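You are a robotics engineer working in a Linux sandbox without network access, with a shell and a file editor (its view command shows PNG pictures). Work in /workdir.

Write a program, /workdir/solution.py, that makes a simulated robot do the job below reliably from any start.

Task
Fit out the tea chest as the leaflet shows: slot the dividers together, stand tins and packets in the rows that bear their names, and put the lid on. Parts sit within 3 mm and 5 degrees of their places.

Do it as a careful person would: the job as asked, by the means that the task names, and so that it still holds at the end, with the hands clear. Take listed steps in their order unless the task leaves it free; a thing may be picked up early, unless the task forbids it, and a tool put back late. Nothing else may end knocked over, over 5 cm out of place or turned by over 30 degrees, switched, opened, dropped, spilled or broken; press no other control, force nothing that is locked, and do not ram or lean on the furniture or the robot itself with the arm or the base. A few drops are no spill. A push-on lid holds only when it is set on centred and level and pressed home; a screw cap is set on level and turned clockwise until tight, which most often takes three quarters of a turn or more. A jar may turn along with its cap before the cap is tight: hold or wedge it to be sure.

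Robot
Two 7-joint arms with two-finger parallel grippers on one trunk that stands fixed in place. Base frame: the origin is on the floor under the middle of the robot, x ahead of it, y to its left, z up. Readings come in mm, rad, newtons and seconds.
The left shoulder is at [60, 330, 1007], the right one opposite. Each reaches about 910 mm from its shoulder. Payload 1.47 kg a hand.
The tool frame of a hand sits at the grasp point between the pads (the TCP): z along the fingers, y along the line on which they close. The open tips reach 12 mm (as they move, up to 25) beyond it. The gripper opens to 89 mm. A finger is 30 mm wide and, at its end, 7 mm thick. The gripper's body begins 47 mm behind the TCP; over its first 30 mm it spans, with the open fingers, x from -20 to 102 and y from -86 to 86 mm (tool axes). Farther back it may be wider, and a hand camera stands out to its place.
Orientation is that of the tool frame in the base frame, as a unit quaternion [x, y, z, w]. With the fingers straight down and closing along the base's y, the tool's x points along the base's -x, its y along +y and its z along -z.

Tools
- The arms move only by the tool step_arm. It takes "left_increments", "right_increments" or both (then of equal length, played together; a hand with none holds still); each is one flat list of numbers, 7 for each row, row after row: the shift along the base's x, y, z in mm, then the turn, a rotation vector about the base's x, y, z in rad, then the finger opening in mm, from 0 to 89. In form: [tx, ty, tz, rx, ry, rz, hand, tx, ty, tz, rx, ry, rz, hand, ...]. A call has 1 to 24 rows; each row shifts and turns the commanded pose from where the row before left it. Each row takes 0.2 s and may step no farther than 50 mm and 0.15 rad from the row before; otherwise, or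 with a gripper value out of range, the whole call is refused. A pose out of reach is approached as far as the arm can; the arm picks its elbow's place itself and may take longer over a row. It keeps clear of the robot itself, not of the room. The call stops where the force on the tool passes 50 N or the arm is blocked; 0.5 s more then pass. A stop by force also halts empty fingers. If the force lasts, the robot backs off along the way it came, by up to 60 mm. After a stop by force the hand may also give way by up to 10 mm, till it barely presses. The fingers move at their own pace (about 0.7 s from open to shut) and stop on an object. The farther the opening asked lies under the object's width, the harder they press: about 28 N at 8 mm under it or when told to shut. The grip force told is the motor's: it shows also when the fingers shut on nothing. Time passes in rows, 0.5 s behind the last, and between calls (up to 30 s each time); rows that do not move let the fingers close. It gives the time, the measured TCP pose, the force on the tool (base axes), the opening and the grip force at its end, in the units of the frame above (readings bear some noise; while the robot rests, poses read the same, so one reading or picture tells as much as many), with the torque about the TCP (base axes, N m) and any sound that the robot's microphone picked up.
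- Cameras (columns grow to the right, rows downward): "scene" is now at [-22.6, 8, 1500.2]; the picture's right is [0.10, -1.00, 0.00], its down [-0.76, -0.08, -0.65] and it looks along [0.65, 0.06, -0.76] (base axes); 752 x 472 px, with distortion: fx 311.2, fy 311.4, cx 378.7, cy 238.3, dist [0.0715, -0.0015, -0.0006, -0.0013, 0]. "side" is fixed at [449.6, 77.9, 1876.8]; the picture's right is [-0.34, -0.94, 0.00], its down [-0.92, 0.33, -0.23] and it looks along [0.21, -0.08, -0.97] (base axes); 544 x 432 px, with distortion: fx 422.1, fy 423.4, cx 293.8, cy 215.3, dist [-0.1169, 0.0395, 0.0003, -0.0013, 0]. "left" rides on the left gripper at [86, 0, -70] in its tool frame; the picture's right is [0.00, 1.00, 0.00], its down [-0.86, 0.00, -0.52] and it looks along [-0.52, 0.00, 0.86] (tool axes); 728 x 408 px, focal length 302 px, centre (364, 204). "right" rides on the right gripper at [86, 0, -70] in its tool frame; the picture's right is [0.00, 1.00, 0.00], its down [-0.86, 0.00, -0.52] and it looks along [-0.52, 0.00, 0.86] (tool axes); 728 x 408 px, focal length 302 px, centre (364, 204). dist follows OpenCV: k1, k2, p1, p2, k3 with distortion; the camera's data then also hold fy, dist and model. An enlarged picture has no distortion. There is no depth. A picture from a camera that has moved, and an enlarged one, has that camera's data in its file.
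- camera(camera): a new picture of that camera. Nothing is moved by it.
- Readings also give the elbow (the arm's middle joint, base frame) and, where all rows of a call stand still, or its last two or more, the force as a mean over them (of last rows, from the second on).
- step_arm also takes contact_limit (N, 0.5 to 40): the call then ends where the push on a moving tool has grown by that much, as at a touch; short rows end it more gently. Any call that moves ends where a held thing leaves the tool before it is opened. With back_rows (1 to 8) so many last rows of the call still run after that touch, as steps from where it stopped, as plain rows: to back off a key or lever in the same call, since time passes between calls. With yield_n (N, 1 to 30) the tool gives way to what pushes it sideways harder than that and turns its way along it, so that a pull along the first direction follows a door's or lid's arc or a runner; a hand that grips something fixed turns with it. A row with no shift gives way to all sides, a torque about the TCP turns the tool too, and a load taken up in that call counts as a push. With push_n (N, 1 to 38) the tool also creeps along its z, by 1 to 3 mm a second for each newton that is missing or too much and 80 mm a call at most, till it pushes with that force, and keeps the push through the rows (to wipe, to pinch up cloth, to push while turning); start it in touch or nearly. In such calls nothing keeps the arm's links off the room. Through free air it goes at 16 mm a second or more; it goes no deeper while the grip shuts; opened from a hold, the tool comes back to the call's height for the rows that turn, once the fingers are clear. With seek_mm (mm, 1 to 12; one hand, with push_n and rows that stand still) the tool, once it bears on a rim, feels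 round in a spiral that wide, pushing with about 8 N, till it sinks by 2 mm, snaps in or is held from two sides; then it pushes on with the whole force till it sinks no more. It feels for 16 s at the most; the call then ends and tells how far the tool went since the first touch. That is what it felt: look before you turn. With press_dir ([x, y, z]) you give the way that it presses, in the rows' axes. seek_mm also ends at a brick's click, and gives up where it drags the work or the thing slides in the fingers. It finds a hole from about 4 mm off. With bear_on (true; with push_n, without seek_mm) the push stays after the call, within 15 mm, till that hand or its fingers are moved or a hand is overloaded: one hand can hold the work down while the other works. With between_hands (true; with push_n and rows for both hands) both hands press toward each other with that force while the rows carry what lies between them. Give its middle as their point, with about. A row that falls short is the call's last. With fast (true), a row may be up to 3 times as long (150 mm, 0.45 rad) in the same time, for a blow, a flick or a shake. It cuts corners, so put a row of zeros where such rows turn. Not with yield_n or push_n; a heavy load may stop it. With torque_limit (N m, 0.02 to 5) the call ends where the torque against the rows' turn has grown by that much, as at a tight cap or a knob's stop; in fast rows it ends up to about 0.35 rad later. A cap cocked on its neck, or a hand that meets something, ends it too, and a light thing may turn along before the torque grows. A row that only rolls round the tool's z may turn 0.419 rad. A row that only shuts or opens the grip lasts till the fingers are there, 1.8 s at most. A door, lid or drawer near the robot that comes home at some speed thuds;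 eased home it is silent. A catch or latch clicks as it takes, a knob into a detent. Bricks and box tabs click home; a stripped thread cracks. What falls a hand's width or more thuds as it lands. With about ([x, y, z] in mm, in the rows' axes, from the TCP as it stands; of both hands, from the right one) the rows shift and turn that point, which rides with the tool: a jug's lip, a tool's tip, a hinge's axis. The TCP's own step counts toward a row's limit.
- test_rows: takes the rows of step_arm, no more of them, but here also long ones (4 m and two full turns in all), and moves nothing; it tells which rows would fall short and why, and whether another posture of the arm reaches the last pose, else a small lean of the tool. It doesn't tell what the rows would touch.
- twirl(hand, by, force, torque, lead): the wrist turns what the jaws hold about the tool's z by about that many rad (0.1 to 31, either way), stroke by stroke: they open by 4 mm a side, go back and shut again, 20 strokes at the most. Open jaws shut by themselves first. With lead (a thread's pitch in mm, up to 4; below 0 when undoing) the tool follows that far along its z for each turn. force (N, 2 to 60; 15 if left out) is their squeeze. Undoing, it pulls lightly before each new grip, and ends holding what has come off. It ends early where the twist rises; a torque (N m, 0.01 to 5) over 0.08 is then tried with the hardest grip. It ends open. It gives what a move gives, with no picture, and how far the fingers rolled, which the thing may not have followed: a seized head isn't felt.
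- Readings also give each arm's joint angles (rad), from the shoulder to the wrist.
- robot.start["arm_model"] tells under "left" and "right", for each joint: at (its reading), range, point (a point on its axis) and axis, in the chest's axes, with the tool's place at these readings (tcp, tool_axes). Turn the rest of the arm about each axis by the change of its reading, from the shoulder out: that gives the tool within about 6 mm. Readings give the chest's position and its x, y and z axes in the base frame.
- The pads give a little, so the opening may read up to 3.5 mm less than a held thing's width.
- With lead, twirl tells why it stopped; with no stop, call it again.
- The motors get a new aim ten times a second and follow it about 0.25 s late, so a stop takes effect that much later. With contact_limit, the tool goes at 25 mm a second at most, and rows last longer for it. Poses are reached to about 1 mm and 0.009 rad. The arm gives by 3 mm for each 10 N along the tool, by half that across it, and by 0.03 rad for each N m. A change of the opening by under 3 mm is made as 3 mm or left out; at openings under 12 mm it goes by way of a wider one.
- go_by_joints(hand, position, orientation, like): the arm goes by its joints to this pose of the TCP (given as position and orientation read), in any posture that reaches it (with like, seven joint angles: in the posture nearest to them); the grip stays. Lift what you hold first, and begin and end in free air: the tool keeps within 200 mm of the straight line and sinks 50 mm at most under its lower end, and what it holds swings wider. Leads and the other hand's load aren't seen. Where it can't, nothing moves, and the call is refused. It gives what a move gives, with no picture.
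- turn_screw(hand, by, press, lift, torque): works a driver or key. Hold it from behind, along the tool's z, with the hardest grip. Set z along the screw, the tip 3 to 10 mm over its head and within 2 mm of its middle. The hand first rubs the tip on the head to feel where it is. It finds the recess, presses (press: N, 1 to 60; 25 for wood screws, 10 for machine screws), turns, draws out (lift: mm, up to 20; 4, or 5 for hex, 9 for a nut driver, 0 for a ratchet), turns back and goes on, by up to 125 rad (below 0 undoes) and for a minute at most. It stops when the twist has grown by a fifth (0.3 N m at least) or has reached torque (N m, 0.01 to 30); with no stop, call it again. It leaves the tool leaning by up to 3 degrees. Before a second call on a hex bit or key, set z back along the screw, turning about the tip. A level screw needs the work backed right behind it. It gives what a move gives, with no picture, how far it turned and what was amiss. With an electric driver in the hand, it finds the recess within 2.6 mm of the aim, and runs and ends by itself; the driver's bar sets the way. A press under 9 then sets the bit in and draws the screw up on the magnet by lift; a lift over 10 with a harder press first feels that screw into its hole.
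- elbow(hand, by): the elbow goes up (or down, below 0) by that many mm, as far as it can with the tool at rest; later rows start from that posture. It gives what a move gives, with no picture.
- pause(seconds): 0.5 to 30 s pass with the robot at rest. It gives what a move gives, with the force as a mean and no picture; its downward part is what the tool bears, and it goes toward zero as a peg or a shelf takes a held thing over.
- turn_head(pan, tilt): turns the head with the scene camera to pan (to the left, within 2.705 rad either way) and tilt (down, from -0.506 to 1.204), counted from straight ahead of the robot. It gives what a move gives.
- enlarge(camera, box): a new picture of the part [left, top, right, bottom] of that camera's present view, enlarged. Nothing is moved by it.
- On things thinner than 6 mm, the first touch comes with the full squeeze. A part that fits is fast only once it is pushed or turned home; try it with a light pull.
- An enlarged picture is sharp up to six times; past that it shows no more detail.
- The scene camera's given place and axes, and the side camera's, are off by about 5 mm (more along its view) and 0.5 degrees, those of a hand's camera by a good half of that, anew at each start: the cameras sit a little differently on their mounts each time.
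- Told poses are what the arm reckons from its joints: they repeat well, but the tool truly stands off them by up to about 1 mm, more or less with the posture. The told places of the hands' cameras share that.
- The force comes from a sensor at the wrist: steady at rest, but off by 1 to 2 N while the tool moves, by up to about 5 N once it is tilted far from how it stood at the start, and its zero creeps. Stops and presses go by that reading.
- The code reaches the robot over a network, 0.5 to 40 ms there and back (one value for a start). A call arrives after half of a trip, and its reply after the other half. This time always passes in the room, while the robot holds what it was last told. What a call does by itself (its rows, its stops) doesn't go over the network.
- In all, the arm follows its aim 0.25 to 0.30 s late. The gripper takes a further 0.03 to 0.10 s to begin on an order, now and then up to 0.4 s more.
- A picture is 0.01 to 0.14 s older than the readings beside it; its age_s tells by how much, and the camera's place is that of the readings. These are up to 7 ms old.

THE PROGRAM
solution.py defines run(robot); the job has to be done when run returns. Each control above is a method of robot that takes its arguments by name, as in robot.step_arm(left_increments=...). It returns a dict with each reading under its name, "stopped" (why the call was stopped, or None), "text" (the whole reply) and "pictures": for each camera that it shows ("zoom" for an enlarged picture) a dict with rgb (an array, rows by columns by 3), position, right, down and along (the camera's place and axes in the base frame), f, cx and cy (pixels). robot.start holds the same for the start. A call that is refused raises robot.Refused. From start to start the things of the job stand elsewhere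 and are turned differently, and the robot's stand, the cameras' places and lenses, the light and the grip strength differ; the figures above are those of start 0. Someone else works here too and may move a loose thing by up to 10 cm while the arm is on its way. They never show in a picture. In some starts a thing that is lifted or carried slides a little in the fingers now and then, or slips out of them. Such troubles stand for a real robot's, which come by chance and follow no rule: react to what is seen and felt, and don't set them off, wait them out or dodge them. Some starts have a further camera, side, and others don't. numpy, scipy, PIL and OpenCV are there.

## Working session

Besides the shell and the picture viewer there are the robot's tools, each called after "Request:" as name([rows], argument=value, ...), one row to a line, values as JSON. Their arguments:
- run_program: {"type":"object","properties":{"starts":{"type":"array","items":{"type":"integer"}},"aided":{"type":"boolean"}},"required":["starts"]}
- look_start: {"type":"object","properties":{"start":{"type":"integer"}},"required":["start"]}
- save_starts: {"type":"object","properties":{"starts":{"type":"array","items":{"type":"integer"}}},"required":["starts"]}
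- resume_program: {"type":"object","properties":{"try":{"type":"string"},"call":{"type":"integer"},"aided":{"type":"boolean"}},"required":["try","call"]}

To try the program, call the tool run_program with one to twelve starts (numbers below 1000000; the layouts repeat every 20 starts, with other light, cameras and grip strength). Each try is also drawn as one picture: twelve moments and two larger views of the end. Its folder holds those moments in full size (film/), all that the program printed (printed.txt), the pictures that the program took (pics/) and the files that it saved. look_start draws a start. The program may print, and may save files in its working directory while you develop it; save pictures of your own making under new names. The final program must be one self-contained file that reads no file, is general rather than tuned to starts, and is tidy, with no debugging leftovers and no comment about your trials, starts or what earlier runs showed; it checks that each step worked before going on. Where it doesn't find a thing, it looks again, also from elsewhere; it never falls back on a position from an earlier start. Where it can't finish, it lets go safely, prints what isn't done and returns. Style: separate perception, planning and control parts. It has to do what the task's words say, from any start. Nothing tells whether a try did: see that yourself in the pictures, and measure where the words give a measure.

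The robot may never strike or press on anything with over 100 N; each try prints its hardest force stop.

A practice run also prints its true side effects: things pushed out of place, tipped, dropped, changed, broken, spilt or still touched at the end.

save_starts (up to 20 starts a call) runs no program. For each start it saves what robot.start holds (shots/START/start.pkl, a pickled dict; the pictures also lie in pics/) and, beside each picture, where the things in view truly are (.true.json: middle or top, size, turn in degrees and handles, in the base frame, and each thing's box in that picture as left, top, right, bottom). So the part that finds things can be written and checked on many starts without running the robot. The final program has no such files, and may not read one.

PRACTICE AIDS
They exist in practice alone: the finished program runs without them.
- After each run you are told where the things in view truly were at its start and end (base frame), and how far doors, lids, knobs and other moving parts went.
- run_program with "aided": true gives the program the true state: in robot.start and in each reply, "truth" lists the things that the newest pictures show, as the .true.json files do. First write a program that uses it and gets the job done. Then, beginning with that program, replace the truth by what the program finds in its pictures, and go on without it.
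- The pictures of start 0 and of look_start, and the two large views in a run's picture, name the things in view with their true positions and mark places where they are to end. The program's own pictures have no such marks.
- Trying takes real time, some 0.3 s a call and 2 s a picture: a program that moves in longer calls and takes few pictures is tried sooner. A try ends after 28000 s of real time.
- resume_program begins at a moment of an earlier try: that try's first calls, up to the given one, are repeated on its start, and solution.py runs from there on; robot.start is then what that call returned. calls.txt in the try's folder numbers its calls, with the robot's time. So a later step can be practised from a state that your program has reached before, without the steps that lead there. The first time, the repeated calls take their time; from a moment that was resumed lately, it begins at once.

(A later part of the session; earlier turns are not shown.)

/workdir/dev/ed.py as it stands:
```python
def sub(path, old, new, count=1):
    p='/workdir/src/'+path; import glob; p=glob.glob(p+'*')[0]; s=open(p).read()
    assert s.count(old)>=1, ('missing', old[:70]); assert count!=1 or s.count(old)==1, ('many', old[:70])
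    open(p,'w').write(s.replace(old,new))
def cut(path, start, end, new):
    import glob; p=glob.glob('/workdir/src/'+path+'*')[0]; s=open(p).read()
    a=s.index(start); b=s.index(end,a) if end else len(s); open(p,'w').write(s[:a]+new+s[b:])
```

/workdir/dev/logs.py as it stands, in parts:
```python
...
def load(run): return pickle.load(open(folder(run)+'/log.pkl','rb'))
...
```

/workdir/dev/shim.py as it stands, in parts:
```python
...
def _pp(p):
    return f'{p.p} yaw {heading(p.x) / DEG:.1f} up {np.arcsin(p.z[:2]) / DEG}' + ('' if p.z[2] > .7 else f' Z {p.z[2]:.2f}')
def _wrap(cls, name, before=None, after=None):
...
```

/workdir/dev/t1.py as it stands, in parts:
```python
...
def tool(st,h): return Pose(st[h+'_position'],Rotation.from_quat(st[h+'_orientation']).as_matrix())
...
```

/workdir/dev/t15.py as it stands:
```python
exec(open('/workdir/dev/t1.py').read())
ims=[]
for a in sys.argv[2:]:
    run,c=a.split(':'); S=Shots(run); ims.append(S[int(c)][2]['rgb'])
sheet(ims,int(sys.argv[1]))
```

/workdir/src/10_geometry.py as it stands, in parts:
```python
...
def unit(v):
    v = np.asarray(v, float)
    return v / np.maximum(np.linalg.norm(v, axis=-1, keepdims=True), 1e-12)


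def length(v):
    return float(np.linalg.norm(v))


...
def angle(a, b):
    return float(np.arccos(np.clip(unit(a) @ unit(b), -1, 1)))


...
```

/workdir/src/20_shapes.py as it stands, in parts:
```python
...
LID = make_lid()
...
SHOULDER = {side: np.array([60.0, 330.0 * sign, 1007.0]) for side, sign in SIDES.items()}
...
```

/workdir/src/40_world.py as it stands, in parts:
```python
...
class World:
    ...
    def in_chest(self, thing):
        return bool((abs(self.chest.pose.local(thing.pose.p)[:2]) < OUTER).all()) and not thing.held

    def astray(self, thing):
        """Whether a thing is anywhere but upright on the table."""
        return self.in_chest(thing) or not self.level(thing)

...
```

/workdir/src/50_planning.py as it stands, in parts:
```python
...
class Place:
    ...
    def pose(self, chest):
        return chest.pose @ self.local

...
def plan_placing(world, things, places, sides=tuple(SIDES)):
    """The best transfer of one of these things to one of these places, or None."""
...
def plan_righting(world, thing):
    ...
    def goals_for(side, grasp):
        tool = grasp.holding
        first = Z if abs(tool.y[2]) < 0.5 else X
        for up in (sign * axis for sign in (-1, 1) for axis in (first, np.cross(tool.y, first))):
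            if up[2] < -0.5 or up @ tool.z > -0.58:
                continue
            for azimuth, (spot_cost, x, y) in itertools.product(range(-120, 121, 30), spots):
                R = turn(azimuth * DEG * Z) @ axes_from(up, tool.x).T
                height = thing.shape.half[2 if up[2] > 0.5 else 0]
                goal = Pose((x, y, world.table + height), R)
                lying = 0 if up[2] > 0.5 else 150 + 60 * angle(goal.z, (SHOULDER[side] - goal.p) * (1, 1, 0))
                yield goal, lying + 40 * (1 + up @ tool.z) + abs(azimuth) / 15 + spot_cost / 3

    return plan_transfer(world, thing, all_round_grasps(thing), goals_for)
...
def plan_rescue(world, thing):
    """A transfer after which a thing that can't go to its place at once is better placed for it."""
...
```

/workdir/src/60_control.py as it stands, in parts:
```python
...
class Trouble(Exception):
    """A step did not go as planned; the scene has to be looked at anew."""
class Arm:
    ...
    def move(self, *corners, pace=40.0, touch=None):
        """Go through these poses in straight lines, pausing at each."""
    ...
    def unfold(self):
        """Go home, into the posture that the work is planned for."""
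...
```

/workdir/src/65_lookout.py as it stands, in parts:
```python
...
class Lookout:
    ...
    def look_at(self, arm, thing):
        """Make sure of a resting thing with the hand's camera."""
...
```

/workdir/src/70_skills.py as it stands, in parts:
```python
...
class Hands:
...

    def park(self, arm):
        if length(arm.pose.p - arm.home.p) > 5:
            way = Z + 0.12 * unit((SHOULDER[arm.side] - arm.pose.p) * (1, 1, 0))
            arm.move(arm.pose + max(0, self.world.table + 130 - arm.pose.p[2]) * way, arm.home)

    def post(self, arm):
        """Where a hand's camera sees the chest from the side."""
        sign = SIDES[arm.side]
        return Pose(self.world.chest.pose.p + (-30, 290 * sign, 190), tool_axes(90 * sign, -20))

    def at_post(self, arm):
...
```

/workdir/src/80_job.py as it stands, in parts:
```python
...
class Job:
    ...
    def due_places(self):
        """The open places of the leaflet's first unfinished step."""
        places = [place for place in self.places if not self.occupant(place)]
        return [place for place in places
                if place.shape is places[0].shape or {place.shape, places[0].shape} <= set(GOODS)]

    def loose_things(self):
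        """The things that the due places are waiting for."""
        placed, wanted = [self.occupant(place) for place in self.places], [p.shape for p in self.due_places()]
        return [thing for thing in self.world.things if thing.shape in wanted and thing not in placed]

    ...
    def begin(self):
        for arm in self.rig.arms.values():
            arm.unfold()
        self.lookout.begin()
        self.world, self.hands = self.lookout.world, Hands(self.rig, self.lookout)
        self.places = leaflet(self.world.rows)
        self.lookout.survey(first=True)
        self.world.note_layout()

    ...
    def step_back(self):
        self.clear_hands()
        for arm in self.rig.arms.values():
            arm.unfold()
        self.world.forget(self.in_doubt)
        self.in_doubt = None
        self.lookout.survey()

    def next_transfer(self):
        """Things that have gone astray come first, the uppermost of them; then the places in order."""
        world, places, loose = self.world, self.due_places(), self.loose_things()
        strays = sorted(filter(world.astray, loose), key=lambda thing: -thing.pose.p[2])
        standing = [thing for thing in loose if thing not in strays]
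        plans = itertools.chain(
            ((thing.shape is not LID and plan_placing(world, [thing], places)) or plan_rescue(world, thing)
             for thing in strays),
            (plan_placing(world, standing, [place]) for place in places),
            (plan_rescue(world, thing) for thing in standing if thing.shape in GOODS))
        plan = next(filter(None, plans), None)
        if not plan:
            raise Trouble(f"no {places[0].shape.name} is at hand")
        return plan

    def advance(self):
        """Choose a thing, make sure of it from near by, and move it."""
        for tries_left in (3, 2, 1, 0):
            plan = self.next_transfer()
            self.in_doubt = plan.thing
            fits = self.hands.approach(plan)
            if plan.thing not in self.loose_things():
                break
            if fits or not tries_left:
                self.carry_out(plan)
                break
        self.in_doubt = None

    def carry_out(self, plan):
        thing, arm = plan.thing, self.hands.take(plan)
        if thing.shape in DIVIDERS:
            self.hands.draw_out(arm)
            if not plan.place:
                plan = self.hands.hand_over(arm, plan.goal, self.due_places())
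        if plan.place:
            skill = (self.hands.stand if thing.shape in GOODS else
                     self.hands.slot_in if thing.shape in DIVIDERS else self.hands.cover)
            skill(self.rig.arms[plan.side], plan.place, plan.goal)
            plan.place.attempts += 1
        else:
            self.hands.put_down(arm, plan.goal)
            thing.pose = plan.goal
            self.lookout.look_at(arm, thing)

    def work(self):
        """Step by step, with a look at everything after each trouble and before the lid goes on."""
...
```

View /workdir/runs/014_start112/film.png

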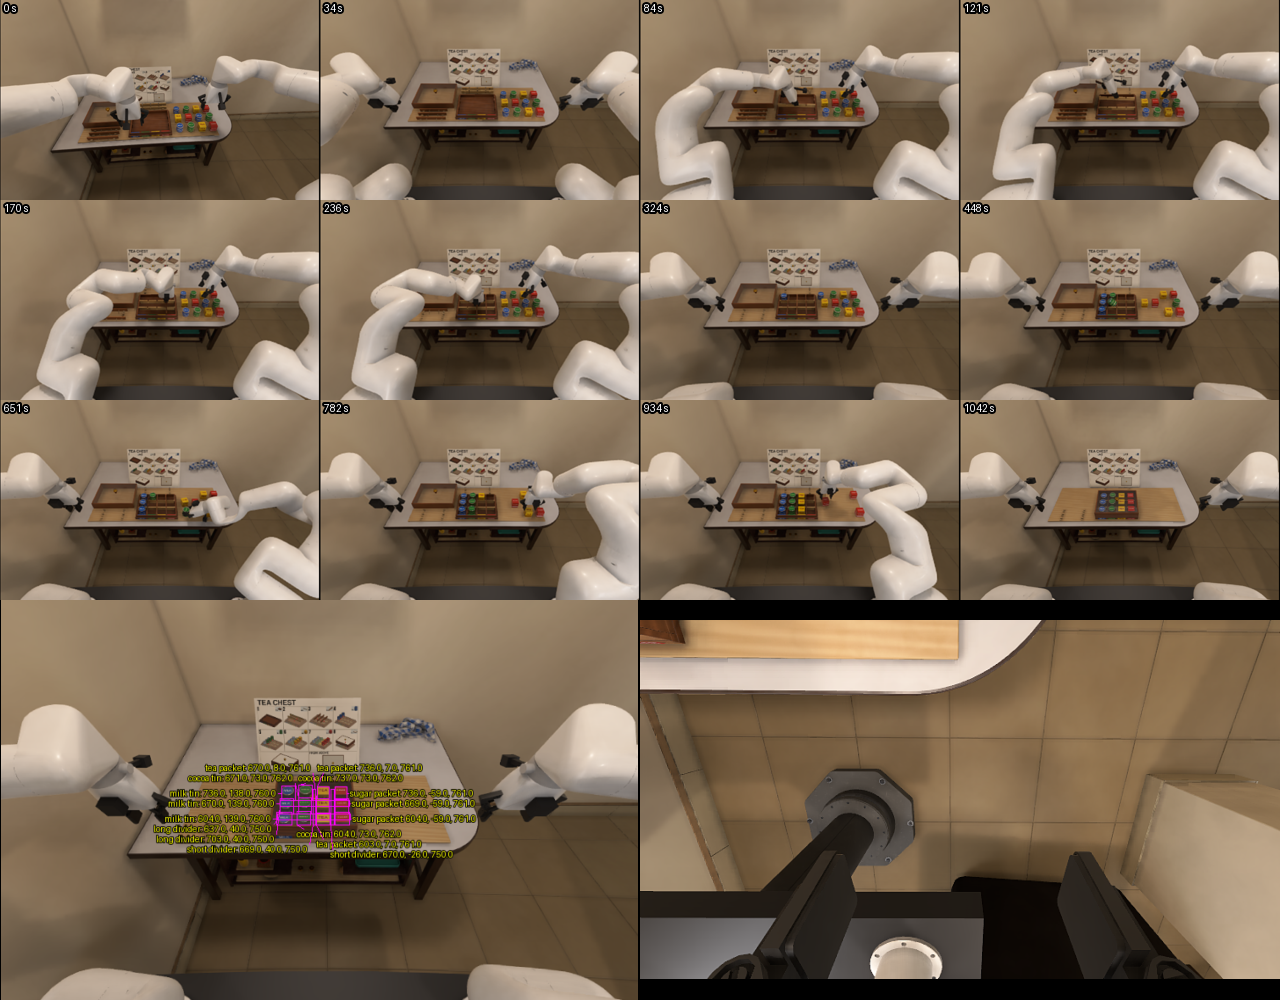

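```bash
cd /workdir; python3 - <<'E'
import sys; sys.path.insert(0,'dev')
from logs import *
np.set_printoptions(precision=2,suppress=True,linewidth=200)
L=load('014_start112')
for i in (375,376,485):
    n,k,r=L[i]; s=[x for x in k if 'incr' in x][0]; h=s.split('_')[0]
    print(i,r['stopped'],r[h+'_position'],r[h+'_opening'],r[h+'_wrist_force'],r[h+'_joint angles'],[x for x in r['text'].split('\n') if 'heard' in x]); rows=np.reshape(k[s],(-1,7))
    if i==376: print(np.c_[np.cumsum(rows[:,:3],0)+L[i-1][2][h+'_position'],rows[:,3:]])
for i in (371,379,385,394):
    if 'truth' in L[i][2]: print(i,[(t['name'][:5],t['centre'],t['tilt']) for t in L[i][2]['truth'] if 'divi' not in t['name']])
E
```

```text
375 None [670.0, 86.8, 803.8] 46.8 [-0.3, -0.7, 0.4] [0.485, 0.679, -0.195, 1.663, 0.712, 0.634, 0.857] []
376 stopped in row 17 (left hand): the held thing left the tool; the commanded pose is now the measured one [579.0, -161.4, 797.2] 32.8 [-0.3, -1.3, 0.4] [1.316, 0.935, -0.618, 1.541, -0.082, 0.393, 1.077] []
[[ 670.     86.8   821.67    0.     -0.     -0.     33.  ]
 [ 670.     86.8   839.53    0.      0.      0.     33.  ]
 [ 670.     86.8   839.53    0.      0.      0.     33.  ]
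 [ 661.75   64.32  839.53    0.05   -0.07   -0.08   33.  ]
 [ 653.5    41.83  839.53    0.05   -0.07   -0.08   33.  ]
 [ 645.24   19.35  839.53    0.06   -0.07   -0.08   33.  ]
 [ 636.99   -3.13  839.53    0.06   -0.06   -0.08   33.  ]
 [ 628.74  -25.62  839.53    0.06   -0.06   -0.08   33.  ]
 [ 620.49  -48.1   839.53    0.07   -0.06   -0.08   33.  ]
 [ 612.24  -70.58  839.53    0.07   -0.06   -0.08   33.  ]
 [ 603.99  -93.07  839.53    0.08   -0.05   -0.07   33.  ]
 [ 595.73 -115.55  839.53    0.08   -0.05   -0.07   33.  ]
 [ 587.48 -138.03  839.53    0.08   -0.05   -0.07   33.  ]
 [ 579.23 -160.51  839.53    0.09   -0.04   -0.07   33.  ]
 [ 579.23 -160.51  839.53    0.      0.      0.     33.  ]
 [ 579.23 -160.51  817.53   -0.      0.     -0.     33.  ]
 [ 579.23 -160.51  795.53   -0.      0.     -0.     33.  ]]
485 stopped in row 5 (right hand): the held thing left the tool; the commanded pose is now the measured one [599.0, -132.9, 827.3] 32.8 [0.0, -0.6, -0.6] [0.213, 0.548, 0.19, 1.707, -0.204, 0.958, 2.203] []
371 [('milk ', [604.0, 139.0, 760.0], 0), ('milk ', [670.0, 139.0, 760.0], 0), ('milk ', [736.0, 139.0, 760.0], 0), ('cocoa', [737.0, 73.0, 762.0], 0), ('cocoa', [684.0, -388.0, 754.0], 0), ('cocoa', [676.0, 74.0, 770.0], 51), ('tea p', [769.0, -312.0, 753.0], 0), ('tea p', [684.0, -160.0, 753.0], 0), ('tea p', [599.0, -312.0, 753.0], 0), ('sugar', [769.0, -388.0, 753.0], 0), ('sugar', [684.0, -236.0, 753.0], 0), ('sugar', [599.0, -388.0, 753.0], 0)]
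379 [('milk ', [604.0, 139.0, 760.0], 0), ('milk ', [670.0, 139.0, 760.0], 0), ('milk ', [736.0, 139.0, 760.0], 0), ('cocoa', [737.0, 73.0, 762.0], 0), ('cocoa', [684.0, -388.0, 754.0], 0), ('cocoa', [603.0, -254.0, 752.0], 90), ('tea p', [769.0, -312.0, 753.0], 0), ('tea p', [693.0, -161.0, 753.0], 0), ('tea p', [599.0, -312.0, 753.0], 0), ('sugar', [769.0, -388.0, 753.0], 0), ('sugar', [684.0, -236.0, 753.0], 0), ('sugar', [599.0, -388.0, 753.0], 0)]
385 [('milk ', [604.0, 139.0, 760.0], 0), ('milk ', [670.0, 139.0, 760.0], 0), ('milk ', [736.0, 139.0, 760.0], 0), ('cocoa', [737.0, 73.0, 762.0], 0), ('cocoa', [684.0, -388.0, 754.0], 0), ('cocoa', [603.0, -254.0, 752.0], 90), ('tea p', [769.0, -312.0, 753.0], 0), ('tea p', [693.0, -161.0, 753.0], 0), ('tea p', [599.0, -312.0, 753.0], 0), ('sugar', [769.0, -388.0, 753.0], 0), ('sugar', [684.0, -236.0, 753.0], 0), ('sugar', [599.0, -388.0, 753.0], 0)]
394 [('milk ', [604.0, 139.0, 760.0], 0), ('milk ', [670.0, 139.0, 760.0], 0), ('milk ', [736.0, 139.0, 760.0], 0), ('cocoa', [737.0, 73.0, 762.0], 0), ('cocoa', [684.0, -388.0, 754.0], 0), ('cocoa', [603.0, -254.0, 752.0], 90), ('tea p', [769.0, -312.0, 753.0], 0), ('tea p', [693.0, -161.0, 753.0], 0), ('tea p', [599.0, -312.0, 753.0], 0), ('sugar', [769.0, -388.0, 753.0], 0), ('sugar', [684.0, -236.0, 753.0], 0), ('sugar', [599.0, -388.0, 753.0], 0)]
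```

```bash
cd /workdir; python3 - <<'E'
import sys; sys.path.insert(0,'dev')
from ed import *
cut('80', '    def next_transfer', '    def advance', '''    def next_transfer(self):
        """First what lies in the chest or on other things; then what stands ready; then the rest."""
        world, places = self.world, self.due_places()
        loose = sorted(self.loose_things(), key=lambda thing: -thing.pose.p[2])
        ready = [thing for thing in loose if not world.astray(thing)]
        urgent = [thing for thing in loose if world.in_chest(thing) or thing.pose.p[2] > world.table + 34]

        def plan_for(thing):
            at_once = thing.shape is not LID and plan_placing(world, [thing], places)
            return at_once or plan_rescue(world, thing)

        plans = itertools.chain(map(plan_for, urgent), (plan_placing(world, ready, [place]) for place in places),
                                (plan_for(thing) for thing in loose if thing not in urgent))
        plan = next(filter(None, plans), None)
        if not plan:
            raise Trouble(f"no {places[0].shape.name} is at hand")
        return plan

''')
sub('80', '''            self.lookout.look_at(arm, thing)
''', '''            self.lookout.look_at(arm, thing)
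            self.hands.park(arm)
''')
sub('80', '''        for arm in self.rig.arms.values():
            arm.unfold()
        self.world.forget''', '''        self.world.forget''')
cut('70', '    def park', '    def post(', '''    def park(self, arm):
        """Lift a hand clear of everything and take it home."""
        if length(arm.pose.p - arm.home.p) > 5:
            height = arm.pose.p[2] - self.world.table
            clear = arm.pose + max(0, 90 - height) * Z
            way = Z + 0.5 * unit((SHOULDER[arm.side] - clear.p) * (1, 1, 0))
            arm.move(clear, clear + max(0, 180 - max(height, 90)) * way)
            arm.unfold()

''')
sub('50', '''                lying = 0 if up[2] > 0.5 else 150 + 60 * angle(goal.z, (SHOULDER[side] - goal.p) * (1, 1, 0))
                yield goal, lying + 40 * (1 + up @ tool.z) + abs(azimuth) / 15 + spot_cost / 3
''', '''                cost = 40 * (1 + up @ tool.z) + abs(azimuth) / 15 + spot_cost / 3
                if up[2] > 0.5:
                    yield goal, cost
                elif length(goal.p - thing.pose.p) > 30:
                    yield goal, cost + 150 + 60 * angle(goal.z, (SHOULDER[side] - goal.p) * (1, 1, 0))
''')
s=open('dev/shim.py').read().replace("np.arcsin(p.z[:2])","np.arcsin(np.clip(p.z[:2], -1, 1))"); open('dev/shim.py','w').write(s)
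open('ev','w').write('''#!/bin/bash
# ev RUN [lines after]: events round the troubles
grep -E "PLAN|DROPPED|TROUBLE|FOUND|FILLED|SURVEYED|REFUSED" $(ls -d /workdir/runs/$1* | awk "{print length, \\$0}" | sort -n | head -1 | cut -d" " -f2)/notes.txt | grep -v "on purpose" | grep -v "missing \\[\\]" | sed 's/true-est//; s/  */ /g; s/\\[ /[/g; s/ cpu [0-9]*//; s/\\.[0-9]\\([] ]\\)/\\1/g; s/\\.\\([] ]\\)/\\1/g' | cut -c1-190 | awk -v n=${2:-4} '/DROPPED|TROUBLE|FOUND|rescue|missing/{p=n} p>0{print; p--}'
''')
E
chmod +x ev; ./mkd 0.35 0 0 22
```

```text
2156 solution.py
```

Request:
run_program(starts=[111,114,115,116], aided=true)

```text
start 111: the program ran to its end; ended at 860 s after 588 calls; force stops 0; side effects: none; picture: runs/015_start111/film.png
truly, at the start (base frame, mm): milk tin middle [769.0, -160.0, 752.0], turned -90.0 degrees; milk tin middle [684.0, -312.0, 752.0], turned -90.0 degrees; milk tin middle [599.0, -160.0, 752.0], turned -90.0 degrees; cocoa tin middle [769.0, -236.0, 754.0], turned -90.0 degrees; cocoa tin middle [684.0, -388.0, 754.0], turned -90.0 degrees; cocoa tin middle [599.0, -236.0, 754.0], turned -90.0 degrees; tea packet middle [769.0, -312.0, 753.0], turned -90.0 degrees; tea packet middle [684.0, -160.0, 753.0], turned -90.0 degrees; tea packet middle [599.0, -312.0, 753.0], turned -90.0 degrees; sugar packet middle [769.0, -388.0, 753.0], turned -90.0 degrees; sugar packet middle [684.0, -236.0, 753.0], turned -90.0 degrees; sugar packet middle [599.0, -388.0, 753.0], turned -90.0 degrees; long divider middle [819.0, 40.0, 742.0], turned -90.0 degrees; long divider middle [859.0, 40.0, 742.0], turned -90.0 degrees; short divider middle [558.0, 345.0, 742.0], turned -90.0 degrees; short divider middle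 [594.0, 345.0, 742.0], turned -90.0 degrees
truly, at the end (base frame, mm): milk tin middle [604.0, 139.0, 760.0], turned -89.0 degrees; milk tin middle [671.0, 140.0, 760.0], turned -89.0 degrees; milk tin middle [736.0, 139.0, 760.0], turned -89.0 degrees; cocoa tin middle [669.0, 73.0, 762.0], turned -89.0 degrees; cocoa tin middle [604.0, 73.0, 762.0], turned -90.0 degrees; cocoa tin middle [736.0, 73.0, 762.0], turned -91.0 degrees; tea packet middle [736.0, 7.0, 761.0], turned -90.0 degrees; tea packet middle [604.0, 6.0, 761.0], turned -90.0 degrees; tea packet middle [670.0, 7.0, 761.0], turned -90.0 degrees; sugar packet middle [736.0, -60.0, 761.0], turned -90.0 degrees; sugar packet middle [604.0, -59.0, 761.0], turned -90.0 degrees; sugar packet middle [669.0, -59.0, 761.0], turned -90.0 degrees; long divider middle [637.0, 40.0, 750.0], turned -90.0 degrees; long divider middle [703.0, 40.0, 750.0], turned -90.0 degrees; short divider middle [670.0, 40.0, 750.0], turned -179.0 degrees; short divider middle [670.0, -27.0, 750.0], turned -180.0 degrees
Looking again: dropped on purpose.
Looking again: dropped on purpose.
Looking again: dropped on purpose.
Looking again: dropped on purpose.
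The tea chest is fitted out.
calls 589 pics 140 cpu 166 sim 860.2

start 114: the program ran to its end; ended at 966 s after 653 calls; force stops 0; side effects: none; picture: runs/015_start114/film.png
truly, at the start (base frame, mm): milk tin middle [769.0, -160.0, 752.0], turned -90.0 degrees; milk tin middle [684.0, -312.0, 752.0], turned -90.0 degrees; milk tin middle [599.0, -160.0, 752.0], turned -90.0 degrees; cocoa tin middle [769.0, -236.0, 754.0], turned -90.0 degrees; cocoa tin middle [684.0, -388.0, 754.0], turned -90.0 degrees; cocoa tin middle [599.0, -236.0, 754.0], turned -90.0 degrees; tea packet middle [769.0, -312.0, 753.0], turned -90.0 degrees; tea packet middle [684.0, -160.0, 753.0], turned -90.0 degrees; tea packet middle [599.0, -312.0, 753.0], turned -90.0 degrees; sugar packet middle [769.0, -388.0, 753.0], turned -90.0 degrees; sugar packet middle [684.0, -236.0, 753.0], turned -90.0 degrees; sugar packet middle [599.0, -388.0, 753.0], turned -90.0 degrees; long divider middle [819.0, 40.0, 742.0], turned -90.0 degrees; long divider middle [859.0, 40.0, 742.0], turned -90.0 degrees; short divider middle [558.0, 345.0, 742.0], turned -90.0 degrees; short divider middle [594.0, 345.0, 742.0], turned -90.0 degrees
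truly, at the end (base frame, mm): milk tin middle [736.0, 139.0, 760.0], turned -87.0 degrees; milk tin middle [669.0, 139.0, 760.0], turned -88.0 degrees; milk tin middle [604.0, 139.0, 760.0], turned -85.0 degrees; cocoa tin middle [604.0, 73.0, 762.0], turned -90.0 degrees; cocoa tin middle [670.0, 72.0, 762.0], turned -90.0 degrees; cocoa tin middle [736.0, 73.0, 762.0], turned -90.0 degrees; tea packet middle [604.0, 7.0, 761.0], turned -90.0 degrees; tea packet middle [736.0, 7.0, 761.0], turned -90.0 degrees; tea packet middle [670.0, 7.0, 761.0], turned -90.0 degrees; sugar packet middle [604.0, -59.0, 761.0], turned -90.0 degrees; sugar packet middle [736.0, -59.0, 761.0], turned -90.0 degrees; sugar packet middle [670.0, -60.0, 761.0], turned -90.0 degrees; long divider middle [637.0, 40.0, 750.0], turned -90.0 degrees; long divider middle [703.0, 40.0, 750.0], turned -90.0 degrees; short divider middle [670.0, 40.0, 750.0], turned -180.0 degrees; short divider middle [670.0, -26.0, 750.0], turned 180.0 degrees
Looking again: dropped on purpose.
Looking again: dropped on purpose.
Looking again: dropped on purpose.
Looking again: dropped on purpose.
Looking again: dropped on purpose.
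The tea chest is fitted out.
calls 654 pics 156 cpu 188 sim 965.5

start 115: the program ran to its end; ended at 1055 s after 632 calls; force stops 0; side effects: none; picture: runs/015_start115/film.png
truly, at the start (base frame, mm): milk tin middle [769.0, -160.0, 752.0], turned -90.0 degrees; milk tin middle [684.0, -312.0, 752.0], turned -90.0 degrees; milk tin middle [599.0, -160.0, 752.0], turned -90.0 degrees; cocoa tin middle [769.0, -236.0, 754.0], turned -90.0 degrees; cocoa tin middle [684.0, -388.0, 754.0], turned -90.0 degrees; cocoa tin middle [599.0, -236.0, 754.0], turned -90.0 degrees; tea packet middle [769.0, -312.0, 753.0], turned -90.0 degrees; tea packet middle [684.0, -160.0, 753.0], turned -90.0 degrees; tea packet middle [599.0, -312.0, 753.0], turned -90.0 degrees; sugar packet middle [769.0, -388.0, 753.0], turned -90.0 degrees; sugar packet middle [684.0, -236.0, 753.0], turned -90.0 degrees; sugar packet middle [599.0, -388.0, 753.0], turned -90.0 degrees; long divider middle [819.0, 40.0, 742.0], turned -90.0 degrees; long divider middle [859.0, 40.0, 742.0], turned -90.0 degrees; short divider middle [558.0, 345.0, 742.0], turned -90.0 degrees; short divider middle [594.0, 345.0, 742.0], turned -90.0 degrees
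truly, at the end (base frame, mm): milk tin middle [670.0, 139.0, 760.0], turned -89.0 degrees; milk tin middle [604.0, 139.0, 760.0], turned -89.0 degrees; milk tin middle [736.0, 139.0, 760.0], turned -86.0 degrees; cocoa tin middle [757.0, -157.0, 752.0], turned -180.0 degrees; cocoa tin middle [669.0, 73.0, 762.0], turned -90.0 degrees; cocoa tin middle [736.0, 73.0, 762.0], turned -90.0 degrees; tea packet middle [735.0, 7.0, 761.0], turned -90.0 degrees; tea packet middle [600.0, -159.0, 750.0], turned 150.0 degrees; tea packet middle [670.0, 8.0, 761.0], turned -90.0 degrees; sugar packet middle [603.0, -59.0, 761.0], turned -90.0 degrees; sugar packet middle [735.0, -60.0, 761.0], turned -90.0 degrees; sugar packet middle [669.0, -59.0, 761.0], turned -90.0 degrees; long divider middle [636.0, 39.0, 750.0], turned -90.0 degrees; long divider middle [702.0, 40.0, 750.0], turned -90.0 degrees; short divider middle [670.0, 40.0, 750.0], turned -180.0 degrees; short divider middle [670.0, -26.0, 750.0], turned -180.0 degrees
Looking again: dropped on purpose.
Looking again: dropped on purpose.
Looking again: dropped on purpose.
Looking again: dropped on purpose.
Looking again: dropped on purpose.
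Looking again: the tea packet is not where it was.
Looking again: the tea packet is not where it was.
Looking again: the left arm stopped: stopped in row 10 (left hand): the arm was blocked; the commanded pose is now the measured one.
Looking again: the tea packet is not where it was.
Looking again: the tea packet is not where it was.
Looking again: the tea packet is not where it was.
Not in place: cocoa tin, tea packet, lid.
calls 633 pics 177 cpu 316 sim 1055.2

start 116: the program ran to its end; ended at 1034 s after 663 calls; force stops 0; side effects: none; picture: runs/015_start116/film.png
truly, at the start (base frame, mm): milk tin middle [769.0, -160.0, 752.0], turned -90.0 degrees; milk tin middle [684.0, -312.0, 752.0], turned -90.0 degrees; milk tin middle [599.0, -160.0, 752.0], turned -90.0 degrees; cocoa tin middle [769.0, -236.0, 754.0], turned -90.0 degrees; cocoa tin middle [684.0, -388.0, 754.0], turned -90.0 degrees; cocoa tin middle [599.0, -236.0, 754.0], turned -90.0 degrees; tea packet middle [769.0, -312.0, 753.0], turned -90.0 degrees; tea packet middle [684.0, -160.0, 753.0], turned -90.0 degrees; tea packet middle [599.0, -312.0, 753.0], turned -90.0 degrees; sugar packet middle [769.0, -388.0, 753.0], turned -90.0 degrees; sugar packet middle [684.0, -236.0, 753.0], turned -90.0 degrees; sugar packet middle [599.0, -388.0, 753.0], turned -90.0 degrees; long divider middle [819.0, 40.0, 742.0], turned -90.0 degrees; long divider middle [859.0, 40.0, 742.0], turned -90.0 degrees; short divider middle [558.0, 345.0, 742.0], turned -90.0 degrees; short divider middle [594.0, 345.0, 742.0], turned -90.0 degrees
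truly, at the end (base frame, mm): milk tin middle [735.0, 140.0, 760.0], turned -87.0 degrees; milk tin middle [670.0, 140.0, 760.0], turned -89.0 degrees; milk tin middle [604.0, 141.0, 760.0], turned -87.0 degrees; cocoa tin middle [736.0, 74.0, 762.0], turned -89.0 degrees; cocoa tin middle [670.0, 75.0, 762.0], turned -90.0 degrees; cocoa tin middle [605.0, 74.0, 762.0], turned -90.0 degrees; tea packet middle [604.0, 8.0, 761.0], turned -90.0 degrees; tea packet middle [736.0, 9.0, 761.0], turned -90.0 degrees; tea packet middle [670.0, 9.0, 761.0], turned -90.0 degrees; sugar packet middle [735.0, -58.0, 761.0], turned -90.0 degrees; sugar packet middle [604.0, -58.0, 761.0], turned -90.0 degrees; sugar packet middle [670.0, -58.0, 761.0], turned -90.0 degrees; long divider middle [637.0, 41.0, 750.0], turned -90.0 degrees; long divider middle [703.0, 41.0, 750.0], turned -90.0 degrees; short divider middle [670.0, 41.0, 750.0], turned -179.0 degrees; short divider middle [670.0, -25.0, 750.0], turned -180.0 degrees
Looking again: dropped on purpose.
Looking again: dropped on purpose.
Looking again: the milk tin is not where it was.
Looking again: the tea packet slipped out of the fingers.
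Looking again: dropped on purpose.
Looking again: dropped on purpose.
Looking again: dropped on purpose.
The tea chest is fitted out.
calls 664 pics 170 cpu 236 sim 1033.8
```

```bash
cd /workdir; ./ev 015_start115 3; echo; ./ev 015_start116 3
```

```text
[302] DROPPED cocoa tin row 6 of 16 [752 -117 828]
[319] FOUND cocoa tin [757 -157 750] yaw 1 up [1 -87] Z -0.05 | [-0 0 1] yaw -180 tilt 90
[319] PLAN cocoa tin [600 -236 753 ] yaw 0 up [0 0] right cost 15 w 47 op 64 toolz [35 0 -93] -> place [735 73 761 ] yaw 0 up [-0 -0]
[332] FILLED cocoa tin misfit 0.19
[354] DROPPED tea packet row 7 of 11 [723 -35 830 ]
[371] FOUND tea packet [733 -52 766] yaw 88 up [58 -1] Z 0.53 | [-0 -0 1] yaw -92 tilt 58
[371] PLAN tea packet [733 -52 766] yaw 88 up [58 -1] Z 0.53 right cost 208 w 44 op 61 toolz [24 -0 -97] -> rescue [600 -160 749 ] yaw -30 up [-30 -60] Z 0.00
[373] PLAN tea packet [733 -52 767] yaw -0 up [57 -1] Z 0.54 right cost 208 w 44 op 61 toolz [25 -0 -96] -> rescue [600 -160 749 ] yaw 0 up [-30 -60] Z 0.00
[385] FILLED tea packet misfit 55.45
[385] PLAN tea packet [770 -311 752 ] yaw 0 up [0 0] right cost 6 w 44 op 61 toolz [20 0 -97] -> place [736 7 759] yaw 0 up [0 -0]
[406] DROPPED tea packet row 7 of 20 [625 -197 838]
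[423] FOUND tea packet [608 -227 752 ] yaw -4 up [0 0] | [-1 0 1 ] yaw -95 tilt 0
[423] PLAN tea packet [608 -227 752 ] yaw -4 up [0 0] right cost 18 w 44 op 61 toolz [0 10 -99] -> place [669 7 760 ] yaw 0 up [0 -0]
[430] DROPPED tea packet row 11 of 16 [663 -17 838]
[447] FOUND tea packet [667 -51 767] yaw 89 up [55 -0] Z 0.57 | [-0 -0 0] yaw -91 tilt 55
[447] PLAN tea packet [667 -51 767] yaw 89 up [55 -0] Z 0.57 right cost 20 w 44 op 61 toolz [-2 0 -100 ] -> rescue [600 -311 752 ] yaw 90 up [0 0]
[449] PLAN tea packet [668 -52 768 ] yaw -0 up [54 -0] Z 0.58 right cost 19 w 44 op 61 toolz [-1 -0 -100 ] -> rescue [600 -311 752 ] yaw 0 up [0 0]
[463] FILLED tea packet misfit 106.24
[463] PLAN tea packet [600 -311 752 ] yaw 0 up [0 0] right cost 0 w 44 op 61 toolz [10 0 -99] -> place [670 7 760] yaw 0 up [0 -0]
[483] DROPPED sugar packet row 12 of 13 [736 -58 829]
[500] FOUND sugar packet [737 -56 759] yaw -0 up [0 0] | [-0 -0 1] yaw -91 tilt 0
[500] PLAN sugar packet [737 -56 759] yaw -0 up [0 0] right cost 1 w 44 op 50 toolz [10 -0 -99] -> place [736 -58 759] yaw 0 up [0 0]
[514] FILLED sugar packet misfit 0.22
[542] PLAN tea packet [600 -158 749] yaw -21 up [-29 -60] Z -0.00 right cost 13 w 44 op 61 toolz [40 70 -58] -> rescue [600 -311 752 ] yaw -180 up [0 0]
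[544] TROUBLE the tea packet is not where it was
[561] FOUND tea packet [601 -159 748] yaw 143 up [-29 -60] Z 0.00 | [-1 -0 1] yaw 150 tilt 90
[561] PLAN tea packet [601 -159 748] yaw 143 up [-29 -60] Z 0.00 right cost 13 w 44 op 61 toolz [40 70 -58] -> rescue [600 -311 752 ] yaw 0 up [0 0]
[563] TROUBLE the tea packet is not where it was
[573] TROUBLE the left arm stopped: stopped in row 10 (left hand): the arm was blocked; the commanded pose is now the measured one
[590] FOUND tea packet [601 -159 748] yaw -29 up [-29 -60] Z 0.00 | [-1 0 1] yaw 150 tilt 90
[590] PLAN tea packet [601 -159 748] yaw -29 up [-29 -60] Z 0.00 right cost 13 w 44 op 61 toolz [40 69 -58] -> rescue [600 -311 752 ] yaw -90 up [0 0]
[592] TROUBLE the tea packet is not where it was
[609] FOUND tea packet [601 -159 748] yaw -29 up [-29 -60] Z -0.00 | [-1 0 1] yaw 150 tilt 90
[609] PLAN tea packet [601 -159 748] yaw -29 up [-29 -60] Z -0.00 right cost 13 w 44 op 61 toolz [40 70 -58] -> rescue [600 -311 752 ] yaw -90 up [0 0]
[611] TROUBLE the tea packet is not where it was
[628] FOUND tea packet [601 -159 748] yaw -29 up [-29 -60] Z -0.00 | [-1 -0 1] yaw 150 tilt 90
[628] PLAN tea packet [601 -159 748] yaw -29 up [-29 -60] Z -0.00 right cost 13 w 44 op 61 toolz [40 70 -58] -> rescue [600 -311 752 ] yaw -90 up [0 0]
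[630] TROUBLE the tea packet is not where it was

[264] DROPPED milk tin row 16 of 17 [734 140 828]
[281] FOUND milk tin [737 140 769] yaw -172 up [-2 53] Z 0.59 | [0 -1 -1] yaw -68 tilt 52
[281] PLAN milk tin [737 140 769] yaw -172 up [-2 53] Z 0.59 left cost 38 w 47 op 64 toolz [4 -30 -95] -> rescue [599 -159 751] yaw 100 up [0 0]
[283] PLAN milk tin [737 140 769] yaw 9 up [-2 52] Z 0.61 left cost 35 w 47 op 64 toolz [2 -43 -90] -> rescue [599 -159 751] yaw -80 up [0 0]
[297] FILLED milk tin misfit 99.02
[297] PLAN milk tin [600 -158 751] yaw -78 up [0 0] left cost 24 w 47 op 64 toolz [2 -10 -99] -> place [734 138 759] yaw 0 up [-0 0]
[303] DROPPED milk tin row 8 of 17 [667 -9 828]
[320] FOUND milk tin [668 14 759] yaw -179 up [-0 88 ] Z -0.04 | [-0 -1 0] yaw 180 tilt 90
[320] PLAN milk tin [668 14 759] yaw -179 up [-0 88 ] Z -0.04 right cost 177 w 48 op 65 toolz [0 -3 -99] -> rescue [599 -159 751] yaw -60 up [-60 -30] Z -0.00
[332] TROUBLE the milk tin is not where it was
[349] FOUND milk tin [602 -171 751] yaw -59 up [-59 -31] Z -0.01 | [0 0 0] yaw -60 tilt 90
[349] PLAN milk tin [769 -159 751] yaw 0 up [0 0] right cost 27 w 47 op 64 toolz [48 12 -86] -> place [735 141 759] yaw 0 up [0 -0]
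[361] FILLED milk tin misfit 0.31
[427] TROUBLE the tea packet slipped out of the fingers
[444] FOUND tea packet [689 -143 752] yaw 0 up [0 0] | [0 -1 0] yaw -90 tilt 0
[444] PLAN tea packet [689 -143 752] yaw 0 up [0 0] right cost 7 w 44 op 61 toolz [20 0 -97] -> place [735 9 761 ] yaw 0 up [-0 -0]
[459] FILLED tea packet misfit 0.35
[481] DROPPED tea packet row 7 of 21 [713 -203 850]
[498] FOUND tea packet [736 -247 752] yaw -3 up [0 0] | [-0 -1 0] yaw -93 tilt 0
[498] PLAN tea packet [736 -247 752] yaw -3 up [0 0] right cost 0 w 44 op 61 toolz [10 -0 -99] -> place [603 8 760] yaw 0 up [-0 0]
[511] FILLED tea packet misfit 0.32
[517] DROPPED sugar packet row 11 of 17 [745 -151 823]
[534] FOUND sugar packet [750 -200 752] yaw -2 up [0 0] | [-0 -0 0] yaw -92 tilt 0
[534] PLAN sugar packet [750 -200 752] yaw -2 up [0 0] right cost 1 w 44 op 61 toolz [10 -0 -99] -> place [735 -57 760] yaw 0 up [-0 0]
[549] FILLED sugar packet misfit 0.15
[577] PLAN milk tin [601 -170 752] yaw -59 up [-59 -30] Z -0.01 right cost 22 w 47 op 64 toolz [65 50 -57] -> rescue [599 -311 751] yaw -80 up [0 0]
[584] DROPPED milk tin row 17 of 18 [608 -312 777]
[601] FOUND milk tin [600 -313 751] yaw -0 up [0 0] | [-0 -0 0] yaw -69 tilt 0
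[601] PLAN milk tin [600 -313 751] yaw -0 up [0 0] right cost 0 w 47 op 64 toolz [10 -0 -99] -> place [603 140 759] yaw 0 up [-0 0]
[603] PLAN milk tin [600 -313 751] yaw 19 up [0 0] right cost 1 w 47 op 64 toolz [9 3 -99] -> place [603 140 759] yaw 0 up [-0 0]
```

```bash
cd /workdir; ./nt 015_start115 542 545; ./nt 015_start115 561 574 | cut -c1-170; python3 dev/t15.py 2 015_start115:544 015_start115:563; python3 - <<'E'
import sys; sys.path.insert(0,'dev')
from logs import *
L=load('015_start115')
for i in list(range(543,547))+list(range(562,578)):
    n,k,r=L[i]
    if n in('step_arm','go_by_joints'):
        h=k.get('hand') or [x for x in k if 'incr' in x][0].split('_')[0]
        print(i,n,h,r[h+'_position'],r[h+'_joint angles'],r[h+'_elbow'],r[h+'_wrist_force'],r['stopped'])
E
```

```text
[542] track chest n1 0.81 [669.9 40.4 727. ] yaw 0.3 up [0. 0.] d [0.4 0.3 0. ] [-0. 0. 0.] 
[542] track sugar n1 0.78 [604.2 -58.4 760.2] yaw 0.3 up [0. 0.] d [-0.3 0.5 0.2] [-0. 0. -0.] | [-1.2 -0.6 0.8] yaw -90.0 tilt 0
[542] FILLED sugar packet misfit 0.19
[542] PLAN tea packet [600.7 -158.8 749.6] yaw -21.6 up [-29.5 -60.5] Z -0.00 right cost 13 w 44.0 op 61 toolz [40.4 70.2 -58.7] -> rescue [600.5 -311.9 752. ] yaw -180.0 up [0. 0.] cpu 201
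[543] r t833 n15 [-10. -109.7 -17.1] -> [594.8 -169.4 804.5] F [-1. 0.5 -0.3] op 61.2 
[544] track tea pa n1 0.15 [600.7 -158.8 749.6] yaw -21.6 up [-29.5 -60.5] Z -0.00 d [0. 0. 0.] [0. 0. 0.] | [-0.7 -0.2 0.4] yaw 150.0 tilt 90
[544] TROUBLE the tea packet is not where it was
[545] r t835 n5 [-43.1 -12.9 102.5] -> [551. -182.3 906.8] F [-0.6 0.4 -0.3] op 61.2 
[561] track tea pa n9 0.39 [602.4 -156.8 751.8] yaw 59.5 up [-0. -0.] d [3.6 0.3 -0.2] [0. -0. 5.5] | [-2.4 -2.2 -1.8] yaw 150.0 tilt 90
[561] track tea pa n9 0.39 [602.4 -156.8 751.8] yaw 59.5 up [-0. -0.] d [3.6 0.3 -0.2] [0. -0. 5.5] | [-2.4 -2.2 -1.8] yaw 150.0 tilt 90
[561] track tea pa n9 0.33 [597.4 -155.3 751.6] yaw 60.7 up [0. 0.] d [8.4 2. -0.3] [-0. 0. -11.3] | [2.6 -3.7 -1.6] yaw 150.0 tilt 90
[561] track tea pa n9 0.43 [600.2 -163.8 744.6] yaw 66.8 up [-4.9 -6.8] d [-1.9 -6.1 -7.4] [-2.2 -8.1 -5.3] | [-0.2 4.8 5.4] yaw 150.0 tilt 90
[561] track tea pa n9 0.40 [601.5 -156.3 752. ] yaw -28.7 up [6. -0.8] Z -0.99 d [5. -5.6 0. ] [1.6 5.9 10.6] | [-1.5 -2.7 -2. ] yaw 150.0 tilt 90
[561] track tea pa n9 0.44 [602.2 -156.8 751.6] yaw -30.5 up [2.1 1.6] Z -1.00 d [-0.2 -2.4 0.4] [2.5 0.9 -5.5] | [-2.2 -2.2 -1.6] yaw 150.0 tilt 90
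[561] track tea pa n9 0.51 [603.1 -156.4 745.7] yaw 60.7 up [-0.7 0.2] d [3.3 -0.2 -6.3] [-0.7 -0.2 6.7] | [-3.1 -2.6 4.3] yaw 150.0 tilt 90
[561] track tea pa n9 0.19 [550. -149.1 807.5] yaw 163.9 up [21.2 57.3] Z 0.40 d [-0.9 -0. -0.6] [-1.3 -0.3 -1. ] | no truth near
[561] track tea pa n9 0.17 [561.3 -154.6 790.9] yaw -18.8 up [-17.3 -12.4] d [-0.7 -0.1 -0.9] [-1.4 -0.2 -1.2] | [38.7 -4.4 -40.9] yaw 150.0 tilt 90
[561] track tea pa n9 0.43 [602.9 -156.5 745.8] yaw 60.5 up [0.5 -0.6] Z -1.00 d [-0.2 -0.1 -0.1] [-0. -0.4 0.2] | [-2.9 -2.5 4.2] yaw 150.0 tilt 90
[561] track tea pa n9 0.25 [604.1 -157.1 749.6] yaw 60.5 up [-59.5 29.1] Z -0.15 d [-0.2 -3.9 -1.3] [-7.6 0.1 0.1] | [-4.1 -1.9 0.4] yaw 150.0 tilt 90
[561] track tea pa n9 0.85 [601.3 -159. 748.9] yaw 143.8 up [-29.7 -60.3] Z 0.00 d [3.2 0.3 3.1] [-0.4 0.2 -0.3] | [-1.3 -0. 1.1] yaw 150.0 tilt 90
[561] track tea pa n9 0.31 [600.6 -156. 747.8] yaw 63.7 up [63.4 -26.2] Z 0.07 d [-0.9 2.1 -2.3] [-3.4 3.1 -0.1] | [-0.6 -3. 2.2] yaw 150.0 tilt 90
[561] track tea pa n9 0.65 [601.2 -159.3 748.8] yaw -57.2 up [29.7 60.3] Z -0.00 d [-3.1 0.2 -3.4] [0.3 0.4 0.2] | [-1.2 0.3 1.2] yaw 150.0 tilt 90
[561] FOUND tea packet [601.3 -159. 748.9] yaw 143.8 up [-29.7 -60.3] Z 0.00 | [-1.3 -0. 1.1] yaw 150.0 tilt 90
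[561] SURVEYED missing [] cpu 227
[561] PLAN tea packet [601.3 -159. 748.9] yaw 143.8 up [-29.7 -60.3] Z 0.00 right cost 13 w 44.0 op 61 toolz [40.5 70. -58.9] -> rescue [600.5 -311.9 752. ] yaw 0.0 up [0
[562] r t882 n13 [165.2 250.5 -195.7] -> [595.5 -169.8 804.2] F [-0.3 0.2 -0.3] op 61.2 
[563] track tea pa n1 0.15 [601.3 -159. 748.9] yaw 143.8 up [-29.7 -60.3] Z 0.00 d [0. 0. 0.] [0. 0. 0.] | [-1.3 -0. 1.1] yaw 150.0 tilt 90
[563] TROUBLE the tea packet is not where it was
[564] r t884 n5 [-43.1 -12.9 102.8] -> [552.3 -182.4 906.7] F [-0.7 0.8 -0.4] op 61.2 
[565] SURVEY
[568] track chest n3 0.81 [669.7 40.2 726.9] yaw 0.2 up [0. 0.] d [0. -0. -0.] [0. -0. 0.] 
[568] track lid n3 0.84 [768.4 352.6 727. ] yaw -179.8 up [-0. -0.] d [0. 0. -0.] [0. -0. -0.] 
[568] track milk t n3 0.82 [736.2 139.6 759. ] yaw 0.3 up [0. 0.] d [0.2 0.1 0. ] [-0. 0. -0.] | [-0.2 -0.6 1. ] yaw -86.0 tilt 0
[568] track milk t n3 0.83 [603.7 139.7 759. ] yaw 0.3 up [0. -0.] d [-0.2 -0.1 0.1] [0. 0. 0.] | [0.3 -0.7 1. ] yaw -89.0 tilt 0
[568] track milk t n3 0.82 [670. 139.8 759. ] yaw 0.3 up [-0. 0.] d [0.3 0.3 0.1] [-0. -0. 0.] | [-0. -0.8 1. ] yaw -89.0 tilt 0
[568] track cocoa n3 0.84 [736.5 73.5 761. ] yaw 0.3 up [0. 0.] d [0.4 -0.1 0. ] [-0. 0. 0.] | [-0.5 -0.5 1. ] yaw -90.0 tilt 0
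[568] track cocoa n3 0.76 [669.8 73.8 761. ] yaw 0.3 up [-0. 0.] d [0.1 -0. 0.1] [-0. -0. -0.] | [-0.8 -0.8 1. ] yaw -90.0 tilt 0
[568] track tea pa n3 0.74 [735.5 7.9 760. ] yaw 0.5 up [-0. 0.] d [-0.9 -0.1 0. ] [-0. -0. 0.1] | [-0.5 -0.9 1. ] yaw -90.0 tilt 0
[568] track sugar n3 0.82 [669.3 -58.6 760. ] yaw 0.5 up [-0. 0.] d [-0.6 -0.2 0.1] [-0. -0. 0.3] | [-0.3 -0.4 1. ] yaw -90.0 tilt 0
[568] track sugar n3 0.82 [603.3 -58.8 760. ] yaw 0.3 up [-0. -0.] d [-0.6 -0.2 0.1] [0. -0. 0.1] | [-0.3 -0.2 1. ] yaw -90.0 tilt 0
[568] track cocoa n3 0.78 [766.3 -159.5 742.9] yaw 1.3 up [1.3 -88.6] Z -0.01 d [1.2 -1.1 0.4] [-0.2 -0.1 0. ] | [-9.3 2.5 9.1] yaw -180.0 tilt 90
[568] track tea pa n3 0.78 [670. 8.1 760. ] yaw 0.4 up [-0. 0.] d [-0.7 0.2 0. ] [-0. -0. -0.] | [0. -0.1 1. ] yaw -90.0 tilt 0
[568] track sugar n3 0.77 [735.1 -58.9 760. ] yaw 0.6 up [-0. 0.] d [-0.6 -0.2 0. ] [-0. -0. 0.3] | [-0.1 -1.1 1. ] yaw -90.0 tilt 0
[569] l t893 n7 [228.8 -80.6 -58.3] -> [659.8 340.3 941.9] F [0.4 0.9 -1. ] op 54.0 
[571] l t895 n7 [-0.1 -240.1 0. ] -> [659.3 99.8 941.8] F [0. -0.1 -0.3] op 54.0 
[573] TROUBLE the left arm stopped: stopped in row 10 (left hand): the arm was blocked; the commanded pose is now the measured one
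[574] l t898 n1 [0. 0. 0.] -> [459.2 379.7 993. ] F [0.1 0.5 -0.6] op 54.0 
543 step_arm right [594.8, -169.4, 804.5] [-1.03, 1.042, 1.18, 2.32, 0.222, -0.058, -1.58] [237.1, -530.1, 1138.2] [-0.6, 0.2, 0.2] None
545 step_arm right [551.0, -182.3, 906.8] [-1.382, 0.806, 1.529, 2.505, 0.267, 0.084, -1.414] [151.1, -529.0, 1208.1] [-0.2, 0.1, 0.2] None
546 go_by_joints right [429.8, -419.7, 1000.4] [-0.04, -0.466, -0.194, 2.429, -0.058, 0.998, -0.195] [-26.0, -336.9, 1291.9] [0.4, -0.1, 0.3] None
562 step_arm right [595.5, -169.8, 804.2] [0.534, 0.475, -0.468, 2.18, 1.82, 0.89, -2.436] [223.2, -261.0, 1246.0] [0.1, -0.1, 0.2] None
564 step_arm right [552.3, -182.4, 906.7] [0.581, 0.072, -0.508, 2.367, 1.538, 0.757, -2.218] [129.9, -315.0, 1296.2] [-0.3, 0.5, 0.1] None
565 go_by_joints right [430.0, -420.4, 1000.5] [-0.044, -0.461, -0.192, 2.424, -0.056, 1.002, -0.201] [-24.9, -336.0, 1291.9] [0.0, -0.2, 0.3] None
569 step_arm left [659.8, 340.3, 941.9] [1.902, -0.63, -1.789, 2.026, -1.075, 0.642, 0.696] [168.0, 485.0, 1237.0] [0.0, 0.3, -0.7] None
571 step_arm left [659.3, 99.8, 941.8] [2.59, -0.649, -1.97, 1.815, -1.189, 0.843, 1.141] [250.0, 390.2, 1227.8] [-0.4, -0.7, 0.0] None
573 step_arm left [459.3, 379.4, 992.7] [1.157, -0.927, -0.998, 2.37, -0.871, 1.246, 0.546] [13.1, 547.0, 1206.2] [-0.9, 0.1, -0.4] stopped in row 10 (left hand): the arm was blocked; the commanded pose is now the measured one
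574 step_arm left [459.2, 379.7, 993.0] [1.157, -0.925, -0.997, 2.368, -0.869, 1.248, 0.546] [13.0, 546.0, 1206.0] [-0.3, -0.1, -0.3] None
575 go_by_joints left [430.5, 419.8, 999.9] [-0.035, -0.459, -0.201, 2.424, -0.058, 1.0, -0.192] [-24.0, 337.9, 1292.2] [-0.2, -0.1, 0.1] None
```

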